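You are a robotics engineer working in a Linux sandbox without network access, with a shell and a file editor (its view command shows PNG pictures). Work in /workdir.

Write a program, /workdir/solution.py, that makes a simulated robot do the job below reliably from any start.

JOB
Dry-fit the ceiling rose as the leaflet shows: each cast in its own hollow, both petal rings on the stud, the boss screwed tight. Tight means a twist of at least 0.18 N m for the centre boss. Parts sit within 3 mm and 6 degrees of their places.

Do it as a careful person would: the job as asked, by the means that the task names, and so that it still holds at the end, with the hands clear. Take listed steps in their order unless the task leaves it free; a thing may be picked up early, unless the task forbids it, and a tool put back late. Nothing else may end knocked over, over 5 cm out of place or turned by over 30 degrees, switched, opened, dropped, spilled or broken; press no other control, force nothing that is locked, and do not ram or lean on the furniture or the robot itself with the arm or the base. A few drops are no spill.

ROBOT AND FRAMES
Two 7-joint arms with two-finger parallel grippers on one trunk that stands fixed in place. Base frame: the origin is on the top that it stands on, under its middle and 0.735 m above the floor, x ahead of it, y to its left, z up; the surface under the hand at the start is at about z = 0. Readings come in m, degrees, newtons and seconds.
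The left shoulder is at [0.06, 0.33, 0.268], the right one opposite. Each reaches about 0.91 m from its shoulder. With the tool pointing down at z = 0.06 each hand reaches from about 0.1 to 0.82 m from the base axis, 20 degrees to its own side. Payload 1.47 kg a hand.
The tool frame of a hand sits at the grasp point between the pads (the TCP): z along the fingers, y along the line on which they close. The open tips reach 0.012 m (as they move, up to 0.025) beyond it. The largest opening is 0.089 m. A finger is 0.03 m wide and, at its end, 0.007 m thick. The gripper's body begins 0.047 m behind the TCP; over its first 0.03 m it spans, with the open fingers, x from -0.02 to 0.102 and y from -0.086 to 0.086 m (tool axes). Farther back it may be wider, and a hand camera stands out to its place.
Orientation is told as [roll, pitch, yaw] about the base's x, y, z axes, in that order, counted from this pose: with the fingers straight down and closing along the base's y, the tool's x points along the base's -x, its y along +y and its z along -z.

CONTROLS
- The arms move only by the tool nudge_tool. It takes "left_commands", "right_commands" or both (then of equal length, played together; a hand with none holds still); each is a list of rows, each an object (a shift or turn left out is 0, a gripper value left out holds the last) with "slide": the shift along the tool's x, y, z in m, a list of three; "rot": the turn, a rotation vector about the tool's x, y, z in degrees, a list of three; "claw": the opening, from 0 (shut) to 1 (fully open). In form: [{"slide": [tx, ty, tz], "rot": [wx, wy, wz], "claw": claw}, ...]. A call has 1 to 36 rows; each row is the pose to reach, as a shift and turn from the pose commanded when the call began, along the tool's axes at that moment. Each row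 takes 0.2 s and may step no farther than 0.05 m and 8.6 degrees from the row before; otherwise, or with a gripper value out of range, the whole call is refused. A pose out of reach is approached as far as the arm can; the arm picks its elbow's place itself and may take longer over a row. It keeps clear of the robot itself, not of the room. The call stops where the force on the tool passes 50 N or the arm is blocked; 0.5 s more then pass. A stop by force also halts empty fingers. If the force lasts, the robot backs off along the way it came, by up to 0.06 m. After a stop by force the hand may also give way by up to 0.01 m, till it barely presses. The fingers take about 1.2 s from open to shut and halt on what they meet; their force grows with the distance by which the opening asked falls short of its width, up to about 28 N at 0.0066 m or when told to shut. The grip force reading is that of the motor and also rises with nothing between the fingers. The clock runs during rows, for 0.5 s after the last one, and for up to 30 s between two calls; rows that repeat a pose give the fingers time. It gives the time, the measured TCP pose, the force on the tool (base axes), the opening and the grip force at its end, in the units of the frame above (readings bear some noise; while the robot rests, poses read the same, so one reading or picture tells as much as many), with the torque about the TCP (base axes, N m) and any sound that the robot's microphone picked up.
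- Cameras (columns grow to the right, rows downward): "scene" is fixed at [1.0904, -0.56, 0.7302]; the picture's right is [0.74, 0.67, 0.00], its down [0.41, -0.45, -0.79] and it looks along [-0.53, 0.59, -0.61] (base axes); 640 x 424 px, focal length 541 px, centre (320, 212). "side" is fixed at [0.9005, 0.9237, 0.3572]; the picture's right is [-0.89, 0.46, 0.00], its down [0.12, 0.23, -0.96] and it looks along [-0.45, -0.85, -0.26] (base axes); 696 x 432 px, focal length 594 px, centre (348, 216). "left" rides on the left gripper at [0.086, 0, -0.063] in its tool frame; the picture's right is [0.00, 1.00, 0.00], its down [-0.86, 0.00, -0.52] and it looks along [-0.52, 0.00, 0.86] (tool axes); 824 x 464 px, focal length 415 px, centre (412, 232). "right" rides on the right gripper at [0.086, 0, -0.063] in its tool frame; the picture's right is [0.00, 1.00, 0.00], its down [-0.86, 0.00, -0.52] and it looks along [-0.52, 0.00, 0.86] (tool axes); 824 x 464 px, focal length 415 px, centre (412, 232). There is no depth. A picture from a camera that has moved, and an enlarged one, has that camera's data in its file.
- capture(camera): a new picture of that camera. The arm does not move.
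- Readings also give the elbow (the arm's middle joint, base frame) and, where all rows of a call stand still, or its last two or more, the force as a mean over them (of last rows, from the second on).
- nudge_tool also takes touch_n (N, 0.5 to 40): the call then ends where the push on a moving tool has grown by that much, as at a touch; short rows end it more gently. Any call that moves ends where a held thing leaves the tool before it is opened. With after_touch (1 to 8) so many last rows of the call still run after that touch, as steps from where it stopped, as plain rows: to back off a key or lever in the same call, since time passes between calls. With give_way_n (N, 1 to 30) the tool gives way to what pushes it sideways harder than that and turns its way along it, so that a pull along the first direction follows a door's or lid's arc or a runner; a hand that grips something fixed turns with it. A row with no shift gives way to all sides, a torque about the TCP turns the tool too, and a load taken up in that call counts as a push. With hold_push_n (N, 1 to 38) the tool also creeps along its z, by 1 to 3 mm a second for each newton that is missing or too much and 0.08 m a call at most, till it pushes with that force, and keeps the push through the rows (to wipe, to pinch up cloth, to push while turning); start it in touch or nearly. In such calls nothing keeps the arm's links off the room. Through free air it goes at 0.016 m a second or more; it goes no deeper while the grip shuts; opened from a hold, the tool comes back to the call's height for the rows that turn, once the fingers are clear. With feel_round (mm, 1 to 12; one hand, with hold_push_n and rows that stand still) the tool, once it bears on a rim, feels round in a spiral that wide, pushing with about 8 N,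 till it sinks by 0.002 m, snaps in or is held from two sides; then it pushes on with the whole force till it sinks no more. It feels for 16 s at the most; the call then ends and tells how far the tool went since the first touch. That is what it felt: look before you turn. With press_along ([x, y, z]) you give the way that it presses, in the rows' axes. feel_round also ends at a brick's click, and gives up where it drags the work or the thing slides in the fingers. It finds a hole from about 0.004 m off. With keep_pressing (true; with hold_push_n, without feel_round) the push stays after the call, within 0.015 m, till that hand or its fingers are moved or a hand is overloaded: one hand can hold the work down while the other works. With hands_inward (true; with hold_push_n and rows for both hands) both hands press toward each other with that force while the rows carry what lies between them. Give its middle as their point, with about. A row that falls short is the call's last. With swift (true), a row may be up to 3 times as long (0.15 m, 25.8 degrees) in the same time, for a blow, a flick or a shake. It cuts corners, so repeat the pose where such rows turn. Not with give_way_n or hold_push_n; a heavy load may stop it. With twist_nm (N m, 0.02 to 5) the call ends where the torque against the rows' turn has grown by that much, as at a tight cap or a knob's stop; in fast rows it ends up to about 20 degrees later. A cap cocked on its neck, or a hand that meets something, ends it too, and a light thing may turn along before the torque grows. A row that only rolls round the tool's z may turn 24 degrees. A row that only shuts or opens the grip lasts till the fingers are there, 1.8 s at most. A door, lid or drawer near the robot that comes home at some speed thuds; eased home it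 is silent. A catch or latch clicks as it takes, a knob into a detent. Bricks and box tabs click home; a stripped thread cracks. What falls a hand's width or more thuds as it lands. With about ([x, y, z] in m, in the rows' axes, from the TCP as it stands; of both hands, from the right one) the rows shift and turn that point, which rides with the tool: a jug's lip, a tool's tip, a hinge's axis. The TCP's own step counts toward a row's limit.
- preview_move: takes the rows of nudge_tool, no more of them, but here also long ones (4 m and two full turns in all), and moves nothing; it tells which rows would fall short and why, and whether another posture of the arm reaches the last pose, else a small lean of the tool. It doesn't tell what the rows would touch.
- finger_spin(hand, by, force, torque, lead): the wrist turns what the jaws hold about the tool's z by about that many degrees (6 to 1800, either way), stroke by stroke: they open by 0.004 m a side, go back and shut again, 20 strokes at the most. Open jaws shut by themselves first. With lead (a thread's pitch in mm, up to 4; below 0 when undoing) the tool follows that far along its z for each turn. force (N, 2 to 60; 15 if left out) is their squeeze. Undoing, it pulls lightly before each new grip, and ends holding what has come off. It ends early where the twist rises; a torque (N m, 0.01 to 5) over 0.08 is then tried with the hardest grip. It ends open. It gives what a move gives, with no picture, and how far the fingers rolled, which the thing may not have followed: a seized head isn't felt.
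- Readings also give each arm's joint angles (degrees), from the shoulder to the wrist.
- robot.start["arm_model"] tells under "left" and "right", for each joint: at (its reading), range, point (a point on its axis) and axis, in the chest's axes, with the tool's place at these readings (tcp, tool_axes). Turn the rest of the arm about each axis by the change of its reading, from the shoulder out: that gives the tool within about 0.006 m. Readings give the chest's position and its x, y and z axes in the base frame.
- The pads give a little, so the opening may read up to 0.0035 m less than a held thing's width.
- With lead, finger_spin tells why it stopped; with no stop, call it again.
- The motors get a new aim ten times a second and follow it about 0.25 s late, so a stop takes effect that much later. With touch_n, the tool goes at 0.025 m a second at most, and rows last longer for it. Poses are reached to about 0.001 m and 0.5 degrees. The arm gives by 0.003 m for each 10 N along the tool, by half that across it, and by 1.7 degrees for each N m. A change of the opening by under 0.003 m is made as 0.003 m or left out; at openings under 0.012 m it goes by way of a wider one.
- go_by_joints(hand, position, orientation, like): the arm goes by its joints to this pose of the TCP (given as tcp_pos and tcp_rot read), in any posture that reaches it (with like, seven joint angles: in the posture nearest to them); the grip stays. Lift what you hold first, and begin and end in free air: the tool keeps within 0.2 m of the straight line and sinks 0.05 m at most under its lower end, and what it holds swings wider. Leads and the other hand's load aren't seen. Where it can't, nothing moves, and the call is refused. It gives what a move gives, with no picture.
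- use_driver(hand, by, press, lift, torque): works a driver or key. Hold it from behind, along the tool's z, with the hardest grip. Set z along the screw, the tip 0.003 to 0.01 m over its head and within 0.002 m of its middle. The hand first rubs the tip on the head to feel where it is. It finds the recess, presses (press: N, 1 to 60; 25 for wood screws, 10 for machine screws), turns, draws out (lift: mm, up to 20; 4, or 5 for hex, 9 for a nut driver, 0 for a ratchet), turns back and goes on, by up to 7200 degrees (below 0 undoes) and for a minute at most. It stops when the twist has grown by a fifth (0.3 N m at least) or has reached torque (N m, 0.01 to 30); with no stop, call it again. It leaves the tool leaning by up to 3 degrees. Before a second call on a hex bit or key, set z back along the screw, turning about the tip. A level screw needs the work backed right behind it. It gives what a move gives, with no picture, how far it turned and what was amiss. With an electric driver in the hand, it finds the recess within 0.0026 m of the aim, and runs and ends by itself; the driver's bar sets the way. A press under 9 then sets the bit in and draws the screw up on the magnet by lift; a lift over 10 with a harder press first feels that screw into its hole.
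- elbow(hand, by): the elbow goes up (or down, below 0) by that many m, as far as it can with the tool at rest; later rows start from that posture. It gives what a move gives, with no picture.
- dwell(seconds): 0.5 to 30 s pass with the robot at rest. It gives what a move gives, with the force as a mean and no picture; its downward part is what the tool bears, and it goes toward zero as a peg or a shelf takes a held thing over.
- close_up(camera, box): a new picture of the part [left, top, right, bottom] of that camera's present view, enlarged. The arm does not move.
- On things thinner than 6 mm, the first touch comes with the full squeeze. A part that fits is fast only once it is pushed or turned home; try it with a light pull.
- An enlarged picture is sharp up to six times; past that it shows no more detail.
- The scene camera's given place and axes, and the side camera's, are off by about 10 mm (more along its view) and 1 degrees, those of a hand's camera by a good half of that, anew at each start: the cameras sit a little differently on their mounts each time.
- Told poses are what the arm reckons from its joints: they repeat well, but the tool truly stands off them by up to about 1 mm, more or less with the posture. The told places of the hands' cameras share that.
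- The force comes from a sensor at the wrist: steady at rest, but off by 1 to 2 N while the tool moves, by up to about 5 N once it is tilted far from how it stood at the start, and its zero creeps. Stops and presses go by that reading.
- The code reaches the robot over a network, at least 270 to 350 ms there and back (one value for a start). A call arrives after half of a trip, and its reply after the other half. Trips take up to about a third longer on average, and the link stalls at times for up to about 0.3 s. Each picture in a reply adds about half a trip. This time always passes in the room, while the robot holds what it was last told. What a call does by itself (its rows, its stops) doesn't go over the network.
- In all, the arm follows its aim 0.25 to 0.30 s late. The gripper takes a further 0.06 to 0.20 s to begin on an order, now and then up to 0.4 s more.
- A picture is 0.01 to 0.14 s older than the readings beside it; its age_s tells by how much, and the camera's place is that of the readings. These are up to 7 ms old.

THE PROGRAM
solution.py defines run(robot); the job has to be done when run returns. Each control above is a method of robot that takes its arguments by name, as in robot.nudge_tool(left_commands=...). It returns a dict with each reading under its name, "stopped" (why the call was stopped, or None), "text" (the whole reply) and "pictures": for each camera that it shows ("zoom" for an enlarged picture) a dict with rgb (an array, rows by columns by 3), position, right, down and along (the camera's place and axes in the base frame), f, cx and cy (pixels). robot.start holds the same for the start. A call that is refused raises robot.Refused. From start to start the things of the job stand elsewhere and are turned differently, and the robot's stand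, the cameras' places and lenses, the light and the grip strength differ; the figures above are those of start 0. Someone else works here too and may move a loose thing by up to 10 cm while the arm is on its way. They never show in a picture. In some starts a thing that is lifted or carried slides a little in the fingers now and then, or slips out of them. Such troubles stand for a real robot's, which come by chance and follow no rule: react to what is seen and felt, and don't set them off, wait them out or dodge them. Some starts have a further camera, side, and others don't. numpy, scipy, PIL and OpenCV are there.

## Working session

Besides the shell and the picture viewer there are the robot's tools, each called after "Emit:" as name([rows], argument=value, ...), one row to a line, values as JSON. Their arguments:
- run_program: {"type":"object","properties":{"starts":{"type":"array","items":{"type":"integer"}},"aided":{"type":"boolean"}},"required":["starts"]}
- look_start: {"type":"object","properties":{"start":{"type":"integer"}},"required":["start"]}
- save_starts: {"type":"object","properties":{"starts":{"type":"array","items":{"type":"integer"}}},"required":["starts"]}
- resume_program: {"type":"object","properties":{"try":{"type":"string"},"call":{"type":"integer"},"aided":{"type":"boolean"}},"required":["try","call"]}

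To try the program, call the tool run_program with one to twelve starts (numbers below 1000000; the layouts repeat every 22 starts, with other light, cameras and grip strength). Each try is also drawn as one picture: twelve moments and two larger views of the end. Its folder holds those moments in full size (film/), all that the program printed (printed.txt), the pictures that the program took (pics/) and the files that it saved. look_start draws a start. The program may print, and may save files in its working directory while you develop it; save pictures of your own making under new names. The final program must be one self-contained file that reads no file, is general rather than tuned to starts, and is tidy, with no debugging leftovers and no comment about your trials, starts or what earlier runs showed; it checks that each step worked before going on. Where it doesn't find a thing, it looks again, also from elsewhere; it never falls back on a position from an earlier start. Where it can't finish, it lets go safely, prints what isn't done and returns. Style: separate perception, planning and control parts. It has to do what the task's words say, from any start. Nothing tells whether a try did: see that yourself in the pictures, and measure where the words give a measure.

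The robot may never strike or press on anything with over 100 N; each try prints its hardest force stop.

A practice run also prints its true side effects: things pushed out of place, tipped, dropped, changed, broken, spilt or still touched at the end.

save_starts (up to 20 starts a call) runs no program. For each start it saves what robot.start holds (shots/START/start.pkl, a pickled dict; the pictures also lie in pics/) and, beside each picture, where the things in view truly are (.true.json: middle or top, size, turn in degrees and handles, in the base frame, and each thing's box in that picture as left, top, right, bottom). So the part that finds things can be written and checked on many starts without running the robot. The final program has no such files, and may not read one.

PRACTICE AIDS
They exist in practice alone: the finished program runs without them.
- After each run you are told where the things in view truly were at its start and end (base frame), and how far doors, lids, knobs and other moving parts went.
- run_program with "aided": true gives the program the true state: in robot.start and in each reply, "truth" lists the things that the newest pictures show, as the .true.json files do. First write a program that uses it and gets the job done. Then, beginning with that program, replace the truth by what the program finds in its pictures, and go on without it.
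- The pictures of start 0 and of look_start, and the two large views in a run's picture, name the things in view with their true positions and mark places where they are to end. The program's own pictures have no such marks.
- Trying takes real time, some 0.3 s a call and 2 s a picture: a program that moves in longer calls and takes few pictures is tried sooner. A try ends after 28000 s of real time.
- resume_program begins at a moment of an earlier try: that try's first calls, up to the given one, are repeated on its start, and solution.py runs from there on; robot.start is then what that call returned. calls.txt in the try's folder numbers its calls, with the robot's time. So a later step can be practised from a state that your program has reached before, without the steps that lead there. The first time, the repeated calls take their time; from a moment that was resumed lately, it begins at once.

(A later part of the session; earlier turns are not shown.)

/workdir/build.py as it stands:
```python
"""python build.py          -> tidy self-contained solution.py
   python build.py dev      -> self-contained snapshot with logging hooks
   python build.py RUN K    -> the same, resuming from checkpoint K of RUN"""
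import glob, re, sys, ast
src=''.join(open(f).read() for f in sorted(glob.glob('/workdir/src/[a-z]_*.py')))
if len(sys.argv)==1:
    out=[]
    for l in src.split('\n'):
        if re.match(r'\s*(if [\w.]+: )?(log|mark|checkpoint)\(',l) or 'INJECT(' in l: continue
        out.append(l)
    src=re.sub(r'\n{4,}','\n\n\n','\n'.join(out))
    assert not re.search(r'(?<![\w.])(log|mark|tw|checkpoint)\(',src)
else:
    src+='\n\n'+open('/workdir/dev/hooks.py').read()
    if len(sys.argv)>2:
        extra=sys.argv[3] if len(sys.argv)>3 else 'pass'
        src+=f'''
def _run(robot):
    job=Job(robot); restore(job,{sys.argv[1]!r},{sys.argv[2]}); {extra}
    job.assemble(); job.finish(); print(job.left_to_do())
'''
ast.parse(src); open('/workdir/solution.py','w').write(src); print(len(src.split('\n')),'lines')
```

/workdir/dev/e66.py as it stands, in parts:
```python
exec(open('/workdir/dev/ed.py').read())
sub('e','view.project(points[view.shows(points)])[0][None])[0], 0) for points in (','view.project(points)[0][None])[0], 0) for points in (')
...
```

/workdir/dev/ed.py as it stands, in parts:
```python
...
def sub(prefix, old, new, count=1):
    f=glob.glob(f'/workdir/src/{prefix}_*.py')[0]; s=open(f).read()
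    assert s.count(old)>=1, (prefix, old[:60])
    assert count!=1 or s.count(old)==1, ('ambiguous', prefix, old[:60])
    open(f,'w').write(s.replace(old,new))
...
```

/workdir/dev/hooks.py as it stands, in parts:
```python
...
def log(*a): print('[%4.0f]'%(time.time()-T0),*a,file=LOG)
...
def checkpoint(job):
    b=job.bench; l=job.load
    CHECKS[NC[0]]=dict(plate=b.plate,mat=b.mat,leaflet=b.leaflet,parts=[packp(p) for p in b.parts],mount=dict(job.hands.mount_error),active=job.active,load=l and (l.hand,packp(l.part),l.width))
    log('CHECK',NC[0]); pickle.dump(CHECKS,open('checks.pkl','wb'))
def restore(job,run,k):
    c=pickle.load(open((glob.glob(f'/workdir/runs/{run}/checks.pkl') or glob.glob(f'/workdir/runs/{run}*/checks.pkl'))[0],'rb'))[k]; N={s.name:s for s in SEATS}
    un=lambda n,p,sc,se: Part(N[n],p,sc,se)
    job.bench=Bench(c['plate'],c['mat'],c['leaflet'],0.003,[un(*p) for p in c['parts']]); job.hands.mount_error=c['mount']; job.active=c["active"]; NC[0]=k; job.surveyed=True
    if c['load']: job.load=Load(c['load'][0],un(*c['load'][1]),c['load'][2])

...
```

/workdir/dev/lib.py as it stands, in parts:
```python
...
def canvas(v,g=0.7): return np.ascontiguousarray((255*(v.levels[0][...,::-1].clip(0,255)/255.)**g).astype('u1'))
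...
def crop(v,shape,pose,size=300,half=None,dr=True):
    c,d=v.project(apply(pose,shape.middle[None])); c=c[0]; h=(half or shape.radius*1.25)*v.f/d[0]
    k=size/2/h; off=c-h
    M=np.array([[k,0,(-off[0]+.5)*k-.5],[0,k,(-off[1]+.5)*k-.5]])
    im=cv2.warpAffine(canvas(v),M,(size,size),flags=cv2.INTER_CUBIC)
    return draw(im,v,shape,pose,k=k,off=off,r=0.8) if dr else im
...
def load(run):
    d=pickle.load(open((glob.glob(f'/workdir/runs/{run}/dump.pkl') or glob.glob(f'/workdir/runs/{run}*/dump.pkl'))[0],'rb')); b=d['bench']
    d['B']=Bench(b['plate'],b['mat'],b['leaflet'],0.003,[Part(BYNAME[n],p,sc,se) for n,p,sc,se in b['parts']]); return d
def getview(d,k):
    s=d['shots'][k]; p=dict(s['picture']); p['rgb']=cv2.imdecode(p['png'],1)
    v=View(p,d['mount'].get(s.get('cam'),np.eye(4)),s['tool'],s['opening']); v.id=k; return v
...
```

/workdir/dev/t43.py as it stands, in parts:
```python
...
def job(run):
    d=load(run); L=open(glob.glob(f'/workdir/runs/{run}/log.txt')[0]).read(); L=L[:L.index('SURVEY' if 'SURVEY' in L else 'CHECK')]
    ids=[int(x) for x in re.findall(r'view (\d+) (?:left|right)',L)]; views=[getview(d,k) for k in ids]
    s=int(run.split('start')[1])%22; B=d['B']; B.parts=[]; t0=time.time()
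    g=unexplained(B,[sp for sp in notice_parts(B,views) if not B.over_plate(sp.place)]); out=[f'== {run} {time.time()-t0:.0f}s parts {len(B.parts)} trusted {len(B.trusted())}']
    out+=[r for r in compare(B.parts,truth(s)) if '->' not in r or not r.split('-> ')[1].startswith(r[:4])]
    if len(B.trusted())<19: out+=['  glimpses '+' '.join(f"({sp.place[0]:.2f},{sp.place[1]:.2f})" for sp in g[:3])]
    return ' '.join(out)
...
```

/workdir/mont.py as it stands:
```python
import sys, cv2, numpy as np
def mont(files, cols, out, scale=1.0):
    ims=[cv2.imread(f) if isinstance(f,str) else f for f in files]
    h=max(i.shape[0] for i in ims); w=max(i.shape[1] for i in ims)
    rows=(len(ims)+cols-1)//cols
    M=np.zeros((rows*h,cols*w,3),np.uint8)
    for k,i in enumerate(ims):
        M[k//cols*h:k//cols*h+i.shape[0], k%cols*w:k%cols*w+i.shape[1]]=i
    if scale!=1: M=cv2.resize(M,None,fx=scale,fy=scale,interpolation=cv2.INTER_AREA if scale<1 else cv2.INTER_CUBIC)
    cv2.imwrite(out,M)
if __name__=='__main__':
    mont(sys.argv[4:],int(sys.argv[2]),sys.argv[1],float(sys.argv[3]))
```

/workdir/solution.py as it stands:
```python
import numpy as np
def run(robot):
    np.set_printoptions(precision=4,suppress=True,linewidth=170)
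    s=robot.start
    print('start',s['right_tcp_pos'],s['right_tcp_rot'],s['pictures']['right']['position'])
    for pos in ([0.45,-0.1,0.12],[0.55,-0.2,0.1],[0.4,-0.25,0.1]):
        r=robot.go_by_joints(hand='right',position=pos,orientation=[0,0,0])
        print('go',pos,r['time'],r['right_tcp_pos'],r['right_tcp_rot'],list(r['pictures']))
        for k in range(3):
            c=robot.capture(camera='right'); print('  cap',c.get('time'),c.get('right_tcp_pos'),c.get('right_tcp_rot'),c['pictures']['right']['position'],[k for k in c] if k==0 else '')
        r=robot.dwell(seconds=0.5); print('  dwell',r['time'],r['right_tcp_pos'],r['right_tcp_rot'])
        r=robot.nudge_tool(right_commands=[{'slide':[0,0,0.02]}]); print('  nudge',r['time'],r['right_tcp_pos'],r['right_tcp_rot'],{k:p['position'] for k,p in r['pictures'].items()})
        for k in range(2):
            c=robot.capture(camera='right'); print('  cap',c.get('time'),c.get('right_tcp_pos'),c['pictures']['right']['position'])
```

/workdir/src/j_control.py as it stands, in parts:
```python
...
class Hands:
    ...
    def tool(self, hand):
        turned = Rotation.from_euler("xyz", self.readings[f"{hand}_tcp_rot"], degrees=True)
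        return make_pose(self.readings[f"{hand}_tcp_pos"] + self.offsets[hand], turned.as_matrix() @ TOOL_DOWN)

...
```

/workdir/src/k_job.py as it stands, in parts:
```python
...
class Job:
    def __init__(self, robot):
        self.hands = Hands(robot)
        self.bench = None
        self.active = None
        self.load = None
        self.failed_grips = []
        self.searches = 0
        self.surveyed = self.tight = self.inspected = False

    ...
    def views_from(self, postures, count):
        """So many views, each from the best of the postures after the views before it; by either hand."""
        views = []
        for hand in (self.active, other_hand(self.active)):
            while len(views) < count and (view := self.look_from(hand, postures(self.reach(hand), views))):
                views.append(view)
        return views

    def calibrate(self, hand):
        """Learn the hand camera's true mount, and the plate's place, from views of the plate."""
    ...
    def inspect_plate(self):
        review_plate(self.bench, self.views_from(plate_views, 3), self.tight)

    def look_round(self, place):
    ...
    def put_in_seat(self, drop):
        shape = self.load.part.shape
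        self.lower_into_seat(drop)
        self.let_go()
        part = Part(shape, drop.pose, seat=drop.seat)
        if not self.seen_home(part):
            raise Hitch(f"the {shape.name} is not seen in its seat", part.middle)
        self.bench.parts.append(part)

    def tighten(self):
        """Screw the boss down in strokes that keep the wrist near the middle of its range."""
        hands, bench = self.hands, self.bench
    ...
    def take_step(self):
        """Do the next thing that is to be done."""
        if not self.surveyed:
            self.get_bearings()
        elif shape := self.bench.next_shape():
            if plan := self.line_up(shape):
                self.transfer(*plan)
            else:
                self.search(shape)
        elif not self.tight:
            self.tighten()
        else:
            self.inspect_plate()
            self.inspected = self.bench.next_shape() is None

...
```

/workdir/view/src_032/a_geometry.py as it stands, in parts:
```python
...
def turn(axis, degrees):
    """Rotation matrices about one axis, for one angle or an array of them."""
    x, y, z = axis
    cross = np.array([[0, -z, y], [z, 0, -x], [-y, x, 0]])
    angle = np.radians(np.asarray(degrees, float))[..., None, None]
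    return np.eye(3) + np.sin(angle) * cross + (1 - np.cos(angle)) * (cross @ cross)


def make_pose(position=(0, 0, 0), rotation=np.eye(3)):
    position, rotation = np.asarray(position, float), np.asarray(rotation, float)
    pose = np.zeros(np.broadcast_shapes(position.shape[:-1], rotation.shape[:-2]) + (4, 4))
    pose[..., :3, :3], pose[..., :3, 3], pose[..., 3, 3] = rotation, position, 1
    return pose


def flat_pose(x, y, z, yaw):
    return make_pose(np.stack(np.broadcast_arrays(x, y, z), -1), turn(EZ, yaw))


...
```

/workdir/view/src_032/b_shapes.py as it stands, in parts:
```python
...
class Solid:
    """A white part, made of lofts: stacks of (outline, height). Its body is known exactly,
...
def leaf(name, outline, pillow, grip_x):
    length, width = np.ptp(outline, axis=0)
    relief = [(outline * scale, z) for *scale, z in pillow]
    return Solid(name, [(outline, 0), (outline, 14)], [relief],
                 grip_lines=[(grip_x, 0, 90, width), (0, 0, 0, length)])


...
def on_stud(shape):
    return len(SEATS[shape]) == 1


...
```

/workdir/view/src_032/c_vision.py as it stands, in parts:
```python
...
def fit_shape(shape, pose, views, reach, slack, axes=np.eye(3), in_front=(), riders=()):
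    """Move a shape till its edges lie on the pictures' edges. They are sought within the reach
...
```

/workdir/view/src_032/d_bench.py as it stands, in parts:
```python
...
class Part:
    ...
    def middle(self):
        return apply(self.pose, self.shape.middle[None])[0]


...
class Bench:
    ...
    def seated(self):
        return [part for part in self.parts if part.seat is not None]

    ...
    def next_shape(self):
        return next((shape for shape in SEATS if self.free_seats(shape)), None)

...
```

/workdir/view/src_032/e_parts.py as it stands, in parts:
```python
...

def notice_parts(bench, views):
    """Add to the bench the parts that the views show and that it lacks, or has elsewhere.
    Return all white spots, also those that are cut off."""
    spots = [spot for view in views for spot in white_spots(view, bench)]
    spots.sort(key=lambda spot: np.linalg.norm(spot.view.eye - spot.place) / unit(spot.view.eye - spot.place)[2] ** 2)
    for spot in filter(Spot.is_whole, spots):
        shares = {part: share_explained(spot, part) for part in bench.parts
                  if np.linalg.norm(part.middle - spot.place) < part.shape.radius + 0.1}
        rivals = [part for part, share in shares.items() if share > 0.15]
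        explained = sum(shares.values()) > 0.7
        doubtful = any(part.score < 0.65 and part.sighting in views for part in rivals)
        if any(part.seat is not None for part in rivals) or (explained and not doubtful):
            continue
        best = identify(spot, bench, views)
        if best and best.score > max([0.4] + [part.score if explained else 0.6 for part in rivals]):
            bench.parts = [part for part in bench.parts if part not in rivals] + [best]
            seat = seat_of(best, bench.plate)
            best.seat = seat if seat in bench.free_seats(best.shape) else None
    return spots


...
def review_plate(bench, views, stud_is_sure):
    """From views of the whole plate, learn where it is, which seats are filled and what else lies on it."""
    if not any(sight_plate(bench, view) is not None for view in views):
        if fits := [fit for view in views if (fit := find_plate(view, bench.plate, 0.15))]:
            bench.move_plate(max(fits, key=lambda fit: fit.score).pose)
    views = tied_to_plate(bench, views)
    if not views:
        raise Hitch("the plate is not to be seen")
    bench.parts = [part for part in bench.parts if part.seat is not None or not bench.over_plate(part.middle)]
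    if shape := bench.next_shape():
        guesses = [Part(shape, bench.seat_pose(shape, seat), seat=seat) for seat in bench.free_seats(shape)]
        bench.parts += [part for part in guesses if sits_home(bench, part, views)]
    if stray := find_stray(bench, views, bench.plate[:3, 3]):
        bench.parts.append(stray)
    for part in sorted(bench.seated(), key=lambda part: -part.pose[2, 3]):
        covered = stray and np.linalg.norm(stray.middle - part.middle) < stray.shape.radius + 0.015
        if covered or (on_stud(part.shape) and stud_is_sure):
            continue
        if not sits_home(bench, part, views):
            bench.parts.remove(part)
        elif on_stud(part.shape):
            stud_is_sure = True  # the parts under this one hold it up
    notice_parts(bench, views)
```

```bash
cd /workdir && cat dev/t58.py; diff view/src_031/e_parts.py src/e_parts.py | head -150
```

```text
exec(open('/workdir/dev/lib.py').read())
import re
_log=log
def log(*a):
    if 'STRAY' in a[0] and V: _log(*a)
V=len(sys.argv)>2
ims=[]
for f in sorted(glob.glob(f'/workdir/runs/{sys.argv[1]}/log.txt')):
    run=f.split('/')[-2]; d=load(run); L=open(f).read().split('\n')
    for i,l in enumerate(L):
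        if 'CHAOS' not in l or float(l.split()[-1])>.16: continue
        shape=[s for s in SEATS if s.name in l][0]
        k=[int(x.split()[-1]) for x in L[i:] if 'CHECK' in x][0]; B=bench_at(run,k)
        ids=[int(x.split()[-2]) for x in L[i:] if ' view ' in x][:3]
        views=tied_to_plate(B,[getview(d,j) for j in ids])
        had=[p for p in B.loose() if B.over_plate(p.middle,.01)]
        B.parts=[p for p in B.parts if p not in had]
        if not B.seated() or not views: continue
        T=[t for j in ids for t in d['shots'][j]['truth'] if t['name'].startswith(shape.name) and min(np.linalg.norm(p.middle-t['centre']) for p in B.parts)>.006 and B.over_plate(np.array(t['centre']),.03)]
        t0=time.time(); s=find_stray(B,views,B.plate[:3,3])
        print(run,k,shape.name,'true',T and (T[0]['centre'],T[0]['tilt'],T[0]['yaw']),'had',[round(float(p.score),2) for p in had],'found',s and (s.middle.round(3).tolist(),round(tilt_of(s.pose)),round(yaw_of(s.pose)),round(float(s.score),2)),'%.0fs'%(time.time()-t0))
        if s: ims.append(label(crop(views[0],shape,s.pose,220,half=max(.045,shape.radius*1.2)),f'{run[-2:]} {k} {s.score:.2f}'))
ims+=[0*ims[0]]*(-len(ims)%6); cv2.imwrite('view/t58.png',np.vstack([np.hstack(ims[k:k+6]) for k in range(0,len(ims),6)]))
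338,339c338,339
< def surplus_white(bench, view):
<     """For each pixel: 1 where it is white though no known part is there, 0 where one is, and -1 where it is not white."""
---
> def white_on_plate(bench, view):
>     """The pixels that have the colour of the seated parts rather than that of the plate."""
344,345c344,356
<     white = (np.abs(here - plaster_warmth) < 0.4 * (plaster_warmth - plate_warmth))
<     white &= tinted(view.levels[0], None) > 0.55 * plaster.min()
---
>     bright = tinted(view.levels[0], None) > 0.55 * plaster.min()
>     return bright & (np.abs(here - plaster_warmth) < 0.4 * (plaster_warmth - plate_warmth))
> 
> 
> def white_on_mat(bench, view):
>     """The pixels on the mat that are much whiter than what is mostly round them."""
>     white = tinted(view.levels[0], None).clip(0, 255).astype(np.uint8)
>     ground = view.on_level(np.indices(view.size).T, MAT_TOP)
>     return (white > 1.6 * cv2.medianBlur(white, 151)) & bench.over_mat(ground) & ~bench.over_plate(ground, 0.01)
> 
> 
> def surplus_white(bench, view, white):
>     """For each pixel: 1 where it is white though no known part is there, 0 where one is, -1 where it is not white."""
353,355c364,366
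< def skyline(bench, cell=2 * MM, half=0.26):
<     """A function that tells the height of the ground, with its hollows and the seated parts, under points round the plate."""
<     corner, count = bench.plate[:3, 3] - half, int(2 * half / cell)
---
> def skyline(bench, place, cell=2 * MM, half=0.26):
>     """A function that tells the height of the ground, with its hollows and the known parts, under points round a place."""
>     corner, count = place - half, int(2 * half / cell)
358c369
<     rings += [apply(part.pose, ring) for part in bench.seated() for ring in part.shape.slices]
---
>     rings += [apply(part.pose, ring) for part in bench.parts for ring in part.shape.slices]
389,391c400,410
< def find_stray(bench, shape, views):
<     """A part that lies on the plate, maybe among or on the seated ones so that its white runs into theirs; or None."""
<     surpluses, height_under = [surplus_white(bench, view) for view in views], skyline(bench)
---
> def find_stray(bench, views, place):
>     """A part of the kind now due that is missing and lies round a place, among or on known ones
>     so that its white runs into theirs; or None."""
>     shape, on_plate = bench.next_shape(), bench.over_plate(place)
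>     if not (shape and bench.lacks(shape) and views) or (on_plate and not bench.seated()):
>         return None
>     white_in, height_under = white_on_plate if on_plate else white_on_mat, skyline(bench, place)
>     surpluses = [surplus_white(bench, view, white_in(bench, view)) for view in views]
> 
>     def near(points, distance):
>         return np.linalg.norm((points - place)[..., :2], axis=-1) < distance
403c422
<         return np.where(bench.over_plate(poses[:, :3, 3], 0.02), np.mean(shares, 0), -2)
---
>         return np.where(near(poses[:, :3, 3], 0.175), np.mean(shares, 0), -2)
405,406c424,426
<     seeds = apply(bench.plate, np.random.default_rng(0).uniform((-0.17, -0.17, 0), (0.17, 0.17, 0.03), (100, 1000, 3)))
<     seeds = seeds[(np.min(evidence(seeds), 0) > -0.5) & (np.max(evidence(seeds), 0) > 0.5) & bench.over_plate(seeds, 0.015)]
---
>     seeds = place + np.random.default_rng(0).uniform((-0.17, -0.17, 0), (0.17, 0.17, 0.03), (100, 1000, 3))
>     seeds[..., 2] += bench.ground(seeds) - place[2]
>     seeds = seeds[(np.min(evidence(seeds), 0) > -0.5) & (np.max(evidence(seeds), 0) > 0.5) & near(seeds, 0.17)]
427d446
<     stray = None
431,432c450,451
<         if bench.lacks(shape) and bench.seated() and (stray := find_stray(bench, shape, views)):
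<             bench.parts.append(stray)
---
>     if stray := find_stray(bench, views, bench.plate[:3, 3]):
>         bench.parts.append(stray)
```

```bash
cd /workdir && cat > /tmp/e2.py <<'E'
exec(open('/workdir/dev/ed.py').read())
sub('b','''    return Solid(name, [(outline, 0), (outline, 14)], [relief],
                 grip_lines=[(grip_x, 0, 90, width), (0, 0, 0, length)])
''','''    solid = Solid(name, [(outline, 0), (outline, 14)], [relief], grip_lines=[(grip_x, 0, 90, width), (0, 0, 0, length)])
    solid.slides.append(flat_pose(0, 0, 0, 180))
    return solid
''')
sub('e','''def white_on_plate(bench, view):''','''def cocked(part, views):
    """The pose of a long part whose one end the views show on the rim of its hollow; None if they show it level."""
    size = (part.shape.high - part.shape.low)[:2]
    tips = turn((EY, EX)[size.argmax()], np.degrees(HOLLOW_DEPTH / size.max()) * np.array([1, -1]))
    level, *tipped = (fit_shape(part.shape, start, views, 3 * MM, (3, 3, 0.3, 0.3, 0.3, 5))
                      for start in (part.pose, *(part.pose @ make_pose(HOLLOW_DEPTH / 2 * EZ, tips))))
    best = max(tipped, key=lambda fit: fit.score)
    log('COCKED', part.shape.name, part.seat, '%.2f %.2f' % (level.score, best.score - level.score))
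    return best.pose if best.score > level.score + 0.05 else None


def white_on_plate(bench, view):''')
sub('e','''    """From views of the whole plate, learn where it is, which seats are filled and what else lies on it."""''',
'''    """From views of the whole plate, learn where it is, which seats are filled and what else lies on it.
    Return the views that show it."""''')
s=open('/workdir/src/e_parts.py').read().rstrip('\n'); assert s.endswith('notice_parts(bench, views)')
open('/workdir/src/e_parts.py','w').write(s+'\n    return views\n')
sub('k','''        review_plate(self.bench, self.views_from(plate_views, 3), self.tight)
''','''        return review_plate(self.bench, self.views_from(plate_views, 3), self.tight)

    def check_casts(self, shape):
        """Before going on to the next kind, see that each cast of this one lies flat in its hollow.
        One that doesn't counts as loose again, so it will be fitted anew."""
        views = self.inspect_plate()
        self.unchecked = None
        for part in self.bench.seated():
            if part.shape is shape and not shape.is_round and self.refitted.count((shape, part.seat)) < 2:
                if (pose := cocked(part, views)) is not None:
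                    print(f"A {shape.name} rests on the rim of its hollow.")
                    self.refitted.append((shape, part.seat))
                    part.pose, part.seat = pose, None
''')
sub('k','''        self.failed_grips = []
''','''        self.unchecked = None
        self.failed_grips, self.refitted = [], []
''')
sub('k','''        self.bench.parts.append(part)

    def tighten''','''        self.bench.parts.append(part)
        self.unchecked = None if on_stud(shape) else shape

    def tighten''')
sub('k','''        elif shape := self.bench.next_shape():
            if plan''','''        elif self.unchecked not in (None, self.bench.next_shape()):
            self.check_casts(self.unchecked)
        elif shape := self.bench.next_shape():
            if plan''')
E
python /tmp/e2.py; python - <<'E'
s=open('/workdir/dev/hooks.py').read()
s=s.replace("mount=dict(job.hands.mount_error),active","mount=dict(job.hands.mount_error),eq=dict(job.hands.equations),off={h:v.copy() for h,v in job.hands.offsets.items()},unchecked=job.unchecked and job.unchecked.name,active")
s=s.replace("    if c['load']: job.load","    if 'eq' in c: job.hands.equations=c['eq']; job.hands.offsets=c['off']; job.unchecked=N.get(c['unchecked']); job.hands.aims={h:job.hands.tool(h) for h in HANDS}\n    if c['load']: job.load")
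open('/workdir/dev/hooks.py','w').write(s)
E
cat dev/t43.py; grep -n 'CHECK\|HOME' runs/033_start44/log.txt | sed -n 24,42p | cut -c1-80
```

```text
exec(open('/workdir/dev/lib.py').read())
import re
from multiprocessing import Pool
def job(run):
    d=load(run); L=open(glob.glob(f'/workdir/runs/{run}/log.txt')[0]).read(); L=L[:L.index('SURVEY' if 'SURVEY' in L else 'CHECK')]
    ids=[int(x) for x in re.findall(r'view (\d+) (?:left|right)',L)]; views=[getview(d,k) for k in ids]
    s=int(run.split('start')[1])%22; B=d['B']; B.parts=[]; t0=time.time()
    g=unexplained(B,[sp for sp in notice_parts(B,views) if not B.over_plate(sp.place)]); out=[f'== {run} {time.time()-t0:.0f}s parts {len(B.parts)} trusted {len(B.trusted())}']
    out+=[r for r in compare(B.parts,truth(s)) if '->' not in r or not r.split('-> ')[1].startswith(r[:4])]
    if len(B.trusted())<19: out+=['  glimpses '+' '.join(f"({sp.place[0]:.2f},{sp.place[1]:.2f})" for sp in g[:3])]
    return ' '.join(out)
runs=sorted(p.split('/')[-1] for a in sys.argv[1:] for p in glob.glob(f'/workdir/runs/{a}'))
with Pool(2) as p:
    for r in p.imap(job,runs): print(r,flush=True)
399:[ 461] CHECK 243
431:[ 500] HOME flower 1 False [-0.7 -0.1  0.1  0.1  0.   0.6] sc 0.73 n 39 misf
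432:[ 500] CHECK 260
458:[ 522] HOME flower 0 False [-0.4  0.7  0.1  0.   0.  -0. ] sc 0.88 n 31 misf
459:[ 522] CHECK 274
485:[ 544] HOME beaded border 3 False [ 0.8 -0.7 -0.   0.1 -0.2  0.5] sc 0.79 n 
486:[ 544] CHECK 288
513:[ 568] HOME beaded border 2 False [-0.1  0.9 -0.   0.2 -0.1 -0.5] sc 0.74 n 
514:[ 568] CHECK 303
543:[ 592] HOME beaded border 0 False [ 0.5 -0.5  0.2  0.  -0.  -0.3] sc 0.90 n 
544:[ 592] CHECK 320
572:[ 619] HOME beaded border 1 False [ 0.4 -0.   0.  -0.2 -0.2 -0.2] sc 0.85 n 
573:[ 619] CHECK 336
597:[ 645] HOME large petal ring 0 False [ 0.3 -0.2  0.1  0.1  0.1  0.2] sc 0.89
598:[ 645] CHECK 350
623:[ 677] HOME small petal ring 0 False [ 0.3 -0.2  0.   0.  -0.   0.1] sc 0.73
624:[ 677] CHECK 365
648:[ 705] HOME boss 0 False [-1.1  0.4  0.1 -0.  -0.   0.7] sc 0.63 n 31 misfit
649:[ 705] CHECK 379
```

```bash
cd /workdir && python build.py 033_start44 336 'job.unchecked=BORDER' && time python dev/t43.py '033_start5[0256]' '033_start4[14]' '033_start36' '033_start38' 2>&1 | cut -c1-400
```

```text
2678 lines
== 033_start36 49s parts 19 trusted 19 boss [0.676 0.352 0.024] t0 sc 0.68 | large [0.386 0.176 0.016] t0 sc 0.61 | small [0.409 0.269 0.016] t0 sc 0.53
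== 033_start38 23s parts 20 trusted 19 boss [0.295 0.247 0.013] t81 sc 0.62 | large [0.385 0.176 0.016] t0 sc 0.67 | slim  [0.11  0.295 0.01 ] t0 sc 0.42 | small [0.385 0.261 0.016] t0 sc 0.66
== 033_start41 40s parts 20 trusted 19 boss [0.523 0.37  0.024] t0 sc 0.65 | boss [0.735 0.501 0.013] t92 sc 0.40 | large [0.386 0.177 0.016] t0 sc 0.63 | small [0.386 0.262 0.016] t0 sc 0.63
== 033_start44 23s parts 19 trusted 19 boss [0.673 0.418 0.024] t0 sc 0.72 | large [0.384 0.275 0.016] t0 sc 0.76 | small [0.384 0.36  0.016] t0 sc 0.80
== 033_start50 34s parts 19 trusted 19 boss [ 0.24  -0.136  0.024] t0 sc 0.74 | large [ 0.289 -0.1    0.016] t0 sc 0.66 | small [ 0.229 -0.039  0.016] t0 sc 0.73
== 033_start52 22s parts 20 trusted 19 boss [0.416 0.381 0.024] t0 sc 0.73 | large [0.384 0.226 0.016] t0 sc 0.86 | slim  [0.141 0.251 0.013] t77 sc 0.63 | small [0.4   0.316 0.016] t0 sc 0.83
== 033_start55 60s parts 19 trusted 19 boss [0.158 0.059 0.024] t0 sc 0.59 | large [ 0.291 -0.1    0.016] t0 sc 0.60 | small [ 0.231 -0.04   0.016] t0 sc 0.60
== 033_start56 26s parts 19 trusted 18 MISSING beaded border cast [ 0.615 -0.334  0.019] tilt 0 boss [0.428 0.323 0.024] t0 sc 0.73 | broad [0.144 0.192 0.023] t78 sc 0.45 | large [0.4   0.194 0.016] t0 sc 0.69 | small [0.385 0.261 0.016] t0 sc 0.69   glimpses (0.61,-0.34) (0.62,-0.38) (0.61,-0.34)
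real	2m35.550s
user	4m34.296s
sys	0m0.404s
```

Emit:
resume_program(try="033_start44", call=336, aided=true)

```text
start 44: the program ran to its end; ended at 967 s after 115 calls; force stops 0; side effects: none; picture: runs/035_start44/film.png
truly, at the start (base frame, m): broad leaf cast middle [0.6, 0.265, 0.019], turned -177.0 degrees; slim leaf cast middle [0.6, 0.402, 0.019], turned 177.0 degrees; flower cast middle [0.687, -0.177, 0.016], turned 166.0 degrees; beaded border cast middle [0.615, -0.234, 0.019], turned -178.0 degrees; broad leaf cast middle [0.6, 0.34, 0.019], turned 176.0 degrees; slim leaf cast middle [0.301, 0.421, 0.01], turned 97.0 degrees; flower cast middle [0.426, -0.334, 0.019], turned -93.0 degrees; beaded border cast middle [0.547, -0.235, 0.019], turned 179.0 degrees; broad leaf cast middle [0.49, 0.265, 0.019], turned 178.0 degrees; slim leaf cast middle [0.5, 0.402, 0.019], turned -176.0 degrees; flower cast middle [0.352, -0.322, 0.019], turned 99.0 degrees; beaded border cast middle [0.489, -0.33, 0.019], turned 175.0 degrees; broad leaf cast middle [0.49, 0.34, 0.019], turned -175.0 degrees; slim leaf cast middle [0.666, 0.266, 0.019], turned -102.0 degrees; flower cast middle [0.43, -0.394, 0.019], turned -76.0 degrees; beaded border cast middle [0.386, -0.166, 0.019], turned -100.0 degrees
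truly, at the end (base frame, m): broad leaf cast middle [0.567, 0.04, 0.031], turned 0.0 degrees; slim leaf cast middle [0.542, 0.092, 0.031], turned 45.0 degrees; flower cast middle [0.582, 0.134, 0.031], turned 167.0 degrees; beaded border cast middle [0.365, 0.04, 0.031], turned 180.0 degrees; broad leaf cast middle [0.49, 0.117, 0.031], turned 90.0 degrees; slim leaf cast middle [0.439, -0.011, 0.031], turned -135.0 degrees; flower cast middle [0.584, -0.052, 0.031], turned -104.0 degrees; beaded border cast middle [0.49, 0.166, 0.031], turned 90.0 degrees; broad leaf cast middle [0.491, -0.036, 0.031], turned -90.0 degrees; slim leaf cast middle [0.438, 0.092, 0.031], turned 135.0 degrees; flower cast middle [0.397, 0.133, 0.031], turned 139.0 degrees; beaded border cast middle [0.491, -0.085, 0.031], turned -90.0 degrees; broad leaf cast middle [0.414, 0.04, 0.031], turned 180.0 degrees; slim leaf cast middle [0.542, -0.011, 0.031], turned -45.0 degrees; flower cast middle [0.397, -0.052, 0.031], turned -134.0 degrees; beaded border cast middle [0.616, 0.04, 0.031], turned 0.0 degrees
[]
```

```bash
cd /workdir && ./lg 035_start44 'plate fit\|CHECK\|TRUE\|SPIN\|STRAY\|REVIEW \(broad\|slim\|flow\)' 160 | head -50; cat runs/035_start44/printed.txt; grep SURVEY runs/033_start56/log.txt runs/033_start52/log.txt | cut -c1-200; grep -c . runs/033_start56/log.txt
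```

```text
[ 393] REVIEW large petal ring 0 False [-2.9 -2.7  0.  -0.   0.  -0.1] sc 0.10 n 35 misfit 4.0
[ 393] REVIEW beaded border 3 True [ 1.4 -1.1  0.8  0.5 -1.3 -0.2] sc 0.82 n 446 misfit 3.3
[ 393] REVIEW beaded border 2 True [-0.2 -0.2 -0.5  0.   0.1 -0.3] sc 0.91 n 516 misfit 0.9
[ 393] REVIEW beaded border 0 True [ 0.2 -0.5 -0.6  0.3 -0.2  0. ] sc 0.91 n 523 misfit 1.1
[ 393] REVIEW beaded border 1 True [-0.1 -0.  -0.4  0.  -0.  -0.3] sc 0.95 n 600 misfit 0.6
[ 395] COCKED beaded border 2 0.91 -0.02
[ 395] COCKED beaded border 0 0.91 -0.03
[ 395] COCKED beaded border 1 0.95 -0.02
[ 395] PLAN beaded border [ 0.4915 -0.0853  0.0335] tilt 3 sc 0.81 right tilts 3 0 seat 3 open 0.035
[ 398] SEEN [-0.0021  0.0003  0.0016] tilt 5.8 sc 0.90
[ 398] PLAN beaded border [ 0.4894 -0.085   0.0351] tilt 6 sc 0.90 right tilts 6 0 seat 3 open 0.035
[ 401] BETWEEN [-1.8  1.1  0.  -0.2 -2.  -0.8] sc 0.84 arrival [ 0.      0.0005 -0.    ]
[ 406] HOVER held [ 0.9  0.3  0.  -0.3 -0.6 -1.4] 0.89
[ 407] HOVER plate [-0.4 -0.3 -0.2  0.  -0.  -0.2]
[ 411] DOWN short 7.1 lateral [0.4985 0.4461]
[ 417] FELT short 6.7 lateral [0.4952 0.2247]
[ 423] FELT short 6.3 lateral [0.5805 0.4059]
[ 429] FELT short 1.7 lateral [1.3865 0.5671]
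[ 432] HOME beaded border 3 False [-0.9  0.3  0.1 -0.1 -0.2 -0.6] sc 0.80 n 135 misfit 1.4
[ 439] REVIEW large petal ring 0 False [-1.2 -0.8  0.   0.   0.   0. ] sc 0.09 n 35 misfit 1.5
[ 439] REVIEW beaded border 2 True [-0.2 -0.2 -0.5  0.2  0.2 -0.4] sc 0.92 n 536 misfit 1.2
[ 439] REVIEW beaded border 0 True [ 0.1 -0.8 -0.5  0.5 -0.2 -0.1] sc 0.89 n 560 misfit 1.4
[ 439] REVIEW beaded border 1 True [-0.1 -0.2 -0.2  0.4  0.1 -0.2] sc 0.95 n 607 misfit 0.6
[ 439] REVIEW beaded border 3 True [ 0.7 -0.1 -0.6 -0.6  0.  -0.1] sc 0.92 n 483 misfit 1.2
[ 441] COCKED beaded border 2 0.92 -0.03
[ 441] COCKED beaded border 0 0.89 -0.04
[ 441] COCKED beaded border 1 0.95 -0.04
[ 441] COCKED beaded border 3 0.92 -0.14
[ 442] PLAN large petal ring [0.3839 0.2753 0.0155] tilt 0 sc 0.76 right tilts 0 0 seat 0 open 0.074
[ 446] SEEN [0.0002 0.     0.    ] tilt 0.0 sc 0.88
[ 447] PLAN large petal ring [0.3841 0.2753 0.0155] tilt 0 sc 0.88 right tilts 0 0 seat 0 open 0.074
[ 450] BETWEEN [ 0.4 -0.2 -0.  -0.1 -0.3 -0.4] sc 0.92 arrival [0.0003 0.0003 0.0002]
[ 457] HOVER held [ 0.6  0.   0.1  0.  -0.1 -0.3] 0.84
[ 457] HOVER plate [ 0.6 -0.3  0.3  0.   0.1  0.3]
[ 465] DOWN short 0.1 lateral [ 0.2585 -0.4453]
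[ 468] HOME large petal ring 0 False [ 0.6  0.1  0.1  0.1  0.1 -0.3] sc 0.88 n 118 misfit 0.7
[ 469] PLAN small petal ring [0.384  0.3604 0.0155] tilt 0 sc 0.80 left tilts 0 0 seat 0 open 0.056
[ 473] SEEN [-0.0003  0.      0.    ] tilt 0.0 sc 0.82
[ 474] PLAN small petal ring [0.3837 0.3604 0.0155] tilt 0 sc 0.82 left tilts 0 0 seat 0 open 0.056
[ 476] BETWEEN [ 0.3  0.  -0.2  0.1 -0.6 -0.3] sc 0.90 arrival [-0.0003 -0.0001 -0.0005]
[ 484] HOVER held [-0.1 -0.4  0.   0.   0.2  0.2] 0.80
[ 484] HOVER plate [ 0.1  0.8 -0.7  0.1 -0.   0.2]
[ 492] DOWN short 1.1 lateral [ 0.3343 -0.0647]
[ 497] HOME small petal ring 0 False [-0.8  0.5  0.1  0.   0.1  0.1] sc 0.75 n 60 misfit 0.9
[ 497] PLAN boss [0.6728 0.4177 0.024 ] tilt 0 sc 0.72 left tilts 0 0 seat 0 open 0.043
[ 501] SEEN [0.0006 0.0004 0.    ] tilt 0.0 sc 0.61
[ 503] PLAN boss [0.6734 0.4182 0.024 ] tilt 0 sc 0.61 left tilts 0 0 seat 0 open 0.043
[ 506] BETWEEN [-0.1  0.1 -0.   0.  -0.2 -0.8] sc 0.70 arrival [-0.0002 -0.0002 -0.0001]
[ 513] HOVER held [ 0.2 -0.6  0.1  0.2 -0.3  0.6] 0.72
[ 513] HOVER plate [ 0.1  0.4 -0.  -0.1  0.1 -0.1]
[]
runs/033_start56/log.txt:[ 193] SURVEY 18 19 [([0.61, -0.34], 0.35), ([0.62, -0.38], 0.33), ([0.61, -0.34], 0.32)]
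runs/033_start56/log.txt:[ 208] SURVEY 19 20 [([0.52, -0.21], 0.27), ([0.92, 0.19], 0.18), ([0.44, -0.24], 0.09)]
runs/033_start52/log.txt:[ 170] SURVEY 19 19 [([0.11, -0.32], 0.16), ([0.11, -0.31], 0.16), ([0.11, 0.32], 0.14)]
689
```

```bash
cd /workdir && cat > dev/t70.py <<'E'
exec(open('/workdir/dev/lib.py').read())
import re
run='033_start52'
d=load(run); L=open(f'/workdir/runs/{run}/log.txt').read(); L=L[:L.index('SURVEY')]
ids=[int(x) for x in re.findall(r'view (\d+) (?:left|right)',L)]; views=[getview(d,k) for k in ids]
B=d['B']
for flip in (1,0):
    if not flip: SLIM_LEAF.slides.pop(); BROAD_LEAF.slides.pop()
    B.parts=[]; t0=time.time(); notice_parts(B,views); print(flip,len(B.parts),time.time()-t0)
    for p in B.parts:
        if p.middle[0]<0.25:
            print(p.shape.name,p.middle,p.score,p.sighting.id)
            if flip: cv2.imwrite('view/t70.png',np.hstack([crop(p.sighting,p.shape,p.pose,464,half=.06),canvas(p.sighting)]))
E
python dev/t70.py
```

```text
1 20 19.68018341064453
slim leaf [0.1413 0.251  0.0126] 0.6289425264593662 15
0 20 16.772807836532593
slim leaf [0.1413 0.251  0.0126] 0.6289425264593662 15
```

View /workdir/view/t70.png

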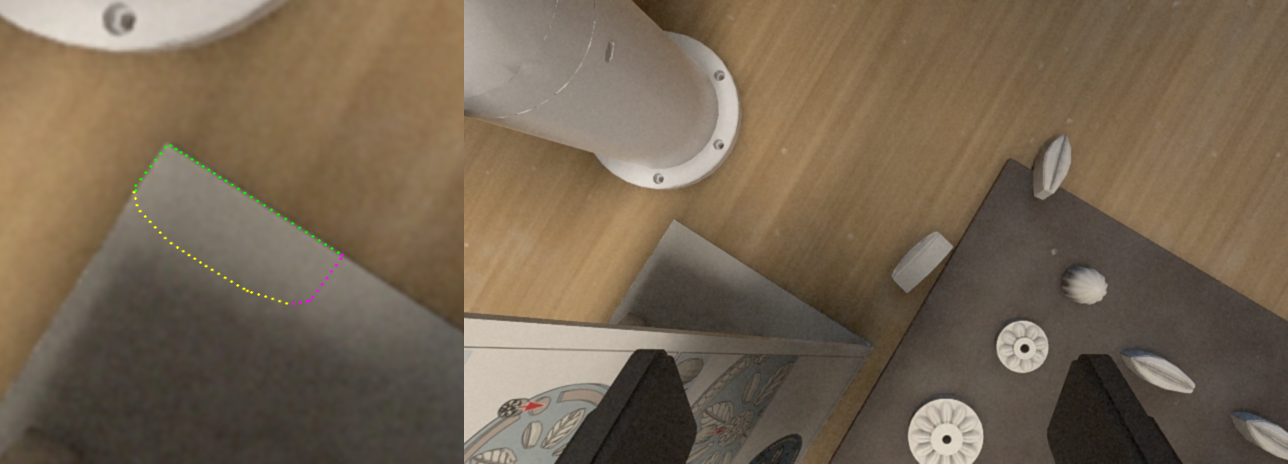

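```bash
cd /workdir && sed -n 110,161p src/d_bench.py; sed -n 1,125p src/g_paths.py
```

```text
def find_plate(view, guess, span, in_front=()):
    """Search the plate within a span of a guess. Of its four like turns, take the guess's."""
    pose = best_sheet_pose(PLATE_RIM, [view], pose_grid(guess, np.arange(-span, span, 0.012), [0]), 12 * MM)
    pose = search_sheet(PLATE, [view], pose_grid(pose, np.linspace(-18, 18, 10) * MM, np.arange(-44, 45, 4)), 5 * MM)
    fit = fit_shape(PLATE, pose, [view], 4 * MM, (20, 20, 20, 2, 2, 5), in_front=in_front)
    return fit if fit.score > 0.45 and fit.count > 100 else None


def find_mat(views, plate):
    poses = pose_grid(levelled(plate, MAT_TOP), np.linspace(-0.048, 0.048, 9), np.arange(0, 180, 3))
    mat = fit_shape(MAT, search_sheet(MAT, views, poses, 10 * MM), views, 6 * MM, (20, 20, 0.3, 0.05, 0.05, 3)).pose
    return flat_pose(*mat[:2, 3], MAT_TOP, yaw_of(mat) + 180 * (mat[:3, 0] @ mat[:3, 3] < 0))


def find_leaflet(views, mat):
    """The leaflet stands behind the mat. Its pose is that of the middle of its lower edge."""
    behind = mat @ make_pose((-MAT_SIZE[0] / 2 - 0.06, 0, -MAT_TOP)) @ LEAFLET_ON_FOOT
    poses = pose_grid(behind, np.linspace(-0.16, 0.16, 29), np.arange(-15, 16, 3))
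    fit = fit_shape(LEAFLET, search_sheet(LEAFLET, views, poses, 10 * MM), views, 8 * MM, (20, 20, 1, 0.5, 0.5, 3))
    return levelled(fit.pose @ inverse(LEAFLET_ON_FOOT), 0)


def first_impression(view):
    """The bench roughly, from a camera whose own place is only roughly known."""
    fit = find_plate(view, flat_pose(0.5, 0, PLATE_TOP, 0), 0.45)
    if fit is None:
        return None
    plate = levelled(fit.pose, PLATE_TOP)
    view.pose = plate @ inverse(fit.pose) @ view.pose
    mat = find_mat([view], plate)
    return Bench(plate, mat, find_leaflet([view], mat), doubt=0.035)


def calibrate_camera(sights):
    """How a hand's camera truly sits on its mount, and where the plate is, from pairs of
    a view with its told pose and the plate as fitted in it."""
    first = levelled(sights[0][1].pose, PLATE_TOP)
    arm_error = np.diag(np.r_[[0.4 * MM] * 3, np.radians([0.06] * 3)] ** 2)
    scales = [np.linalg.cholesky(np.linalg.inv(np.linalg.inv(fit.information) + arm_error)).T for _, fit in sights]
    sigma = np.r_[4 * MM, 4 * MM, 7 * MM, np.radians([0.6] * 3), 0.1, 0.1, 0.5 * MM, np.radians([0.1, 0.1, 10])]

    def unpack(x):
        return twisted(np.eye(4), x[:6], np.zeros(3)), twisted(first, x[6:], first[:3, 3])

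    def misses(scaled):
        mount_error, plate = unpack(scaled * sigma)
        rows = [scale @ twist_between(fit.pose, view.told @ inverse(view.told @ mount_error) @ plate, fit.pose[:3, 3])
                for (view, fit), scale in zip(sights, scales)]
        return np.concatenate([*rows, scaled])

    mount_error, plate = unpack(least_squares(misses, np.zeros(12), loss="soft_l1", f_scale=3).x * sigma)
    return mount_error, levelled(plate, PLATE_TOP)


# ======================================================================================
# Planning: clearance, paths and places to look from
# ======================================================================================

HAND_BOXES = np.array([[(-0.030, -0.052, -0.150), (0.030, 0.052, -0.045)],    # body
                       [(0.072, -0.018, -0.092), (0.109, 0.018, -0.051)],     # camera
                       [(0.030, -0.010, -0.150), (0.090, 0.010, -0.090)],     # its stick
                       [(-0.057, -0.020, -0.117), (-0.030, 0.020, -0.073)]])  # plug
HAND_BALLS = np.array([(0, 0.025, -0.12, 0.045), (0, -0.025, -0.12, 0.045), (0, 0.05, -0.06, 0.04),
                       (0, -0.05, -0.06, 0.04), (0, 0.035, 0, 0.03), (0, -0.035, 0, 0.03),
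                       (0.092, 0, -0.072, 0.025), (0.06, 0, -0.12, 0.025), (-0.03, 0, -0.095, 0.03)])
TRUNK_BALLS = np.array([(*centre, radius) for start, end, radius in (
    ((0, 0, 0.02), (0, 0, 0.08), 0.05), ((0.03, 0, 0.09), (-0.06, 0, 0.09), 0.035),
    ((-0.04, 0, 0.1), (-0.14, 0, 0.7), 0.025),
    ((0.06, 0.33, 0.02), (0.06, 0.33, 0.2), 0.065), ((0.06, -0.33, 0.02), (0.06, -0.33, 0.2), 0.065),
) for centre in rod_points(start, end, 0.05)])
ROOM = (-0.67, -0.72, -1), (1, 0.95, 2)  # in the mat's frame; walls may stand beyond the table's back and ends
STUD_POINTS = np.vstack([at_height(circle(3 * MM, 4), z) for z in np.linspace(0, STUD_HEIGHT, 7)])


def other_hand(hand):
    return HANDS[1 - HANDS.index(hand)]


def hand_boxes(opening):
    return np.vstack([finger_boxes(opening), HAND_BOXES])


def leaflet_distance(bench, points):
    """From the board, and from the stand behind it."""
    local = apply(inverse(bench.leaflet), points)
    length, half = LEAFLET_SIZE[0] / 2, LEAFLET_SIZE[1] / 2
    board = box_distance(apply(inverse(LEAFLET_ON_FOOT), local), (-length, -half, -0.006), (length, half, 0))
    return np.minimum(board, box_distance(local, (-0.17, -half, 0), (-0.06, half, 0.1)))


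def ball_gap(centres, radii, others):
    """The least gap between each of a stack of ball sets and a set of other balls."""
    squared = np.sum(centres ** 2, -1)[..., None] + np.sum(others[:, :3] ** 2, 1) - 2 * centres @ others[:, :3].T
    return (np.sqrt(squared.clip(0)) - others[:, 3] - radii[:, None]).min((-1, -2))


def body_balls(hand, joints):
    """Centres and radii of the balls that cover an arm and its hand."""
    centres = np.concatenate([arm_balls(hand, joints), apply(tool_pose(hand, joints), HAND_BALLS[:, :3])], -2)
    return centres, np.r_[ARM_BALLS[:, 3], HAND_BALLS[:, 3]]


def clutter(bench, parts):
    """Points on the stud and on these parts."""
    return np.vstack([apply(bench.plate, STUD_POINTS)] + [apply(part.pose, part.shape.shell) for part in parts])


def box_gap(tools, boxes, points, limit):
    """For each tool pose, the least distance of points from its boxes, up to a limit."""
    gaps = np.full(len(tools), limit)
    if len(points):
        low, high = boxes[:, 0].min(0) - limit, boxes[:, 1].max(0) + limit
        for batch in np.array_split(np.arange(len(tools)), 1 + len(tools) * len(points) // 400000):
            local = apply(inverse(tools[batch]), points)
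            rows, columns = np.nonzero(np.all((local > low) & (local < high), -1))
            near = box_distance(local[rows, columns][:, None], boxes[:, 0], boxes[:, 1]).min(1, initial=limit)
            np.minimum.at(gaps, batch[rows], near)
    return gaps


def ground_gap(bench, tools, points):
    """For each tool pose, the least height over the ground of points that ride with the tool."""
    places = apply(tools, points)
    return (places[..., 2] - bench.ground(places, 3 * MM)).min(-1)


def hand_gaps(bench, tools, opening, parts, limit=0.02):
    """For each tool pose, the hand's gaps to the ground, and to the parts and the leaflet."""
    boxes = hand_boxes(opening)
    corners = np.vstack([box_corners(*box) for box in boxes])
    rim = apply(bench.leaflet @ LEAFLET_ON_FOOT, LEAFLET.points)
    from_leaflet = np.minimum(leaflet_distance(bench, apply(tools, corners)).min(1),
                              box_gap(tools, boxes, rim, limit + bench.doubt)) - bench.doubt
    from_parts = box_gap(tools, boxes, clutter(bench, parts), limit)
    return ground_gap(bench, tools, corners), np.minimum(from_parts, from_leaflet)


def travel(start, end):
    """About how long a move between postures takes, in degrees of the slowest joint."""
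    return (np.abs(end - start) * [1, 1, 1, 1, 0.6, 0.6, 0.4]).max(-1)


class Reach:
    """Where one arm can go from its present joints while the other one stands still."""

    def __init__(self, bench, hand, joints, other_joints):
        self.bench, self.hand, self.joints = bench, hand, joints
        self.other = np.c_[body_balls(other_hand(hand), other_joints)]
        self.margin = 4 * MM + bench.doubt
        self.turning_range = self._turning_range()

    def _turning_range(self):
        """How far the first joint turns either way before the shoulder's hub meets the leaflet."""
        angles = np.arange(-168.0, 169, 2)
        hub = (ARM_BALLS[:, 4] == 1) & (ARM_BALLS[:, 2] < 0)
        centres = arm_balls(self.hand, np.outer(angles, np.eye(7)[0]))[:, hub]
        gaps = (leaflet_distance(self.bench, centres) - ARM_BALLS[hub, 3]).min(1)
        stretch = np.cumsum(gaps < 2 * MM)
        clear = np.flatnonzero(gaps >= 2 * MM)
        own = angles[stretch == stretch[clear[np.abs(angles[clear] - self.joints[0]).argmin()]]]
        return own[0], own[-1]

    def arm_room(self, joints):
        """For a stack of postures, the room left over from the margins that the arm keeps."""
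        centres, radii = body_balls(self.hand, joints)
        link = np.r_[ARM_BALLS[:, 4], [6] * len(HAND_BALLS)]
        arm, upper, outer, wrist = (link > 0) & (link < 6), link == 1, link >= 3, link >= 5
        # With the upper arm upright the robot holds its first joint only loosely.
        sway = 2 + 14 * np.exp(-np.abs(joints[:, 1]) / 7)
        swayed = [(centres[:, upper] - shoulder(self.hand)) @ turn(EZ, way * sway) + shoulder(self.hand) for way in (-1, 1)]
        leaflet = leaflet_distance(self.bench, np.hstack([centres[:, arm], *swayed]))
        itself = np.linalg.norm(centres[:, wrist, None] - centres[:, None, link <= 1], axis=-1)
        return np.min([
            (leaflet - np.r_[radii[arm], radii[upper], radii[upper]]).min(1) - self.margin,
            (centres[:, arm, 2] - radii[arm] - self.bench.ground(centres[:, arm], 0.05)).min(1) - 0.042,
            (-box_distance(apply(inverse(self.bench.mat), centres), *ROOM) - radii).min(1),
            ball_gap(centres[:, outer], radii[outer], TRUNK_BALLS) - 0.01,
```

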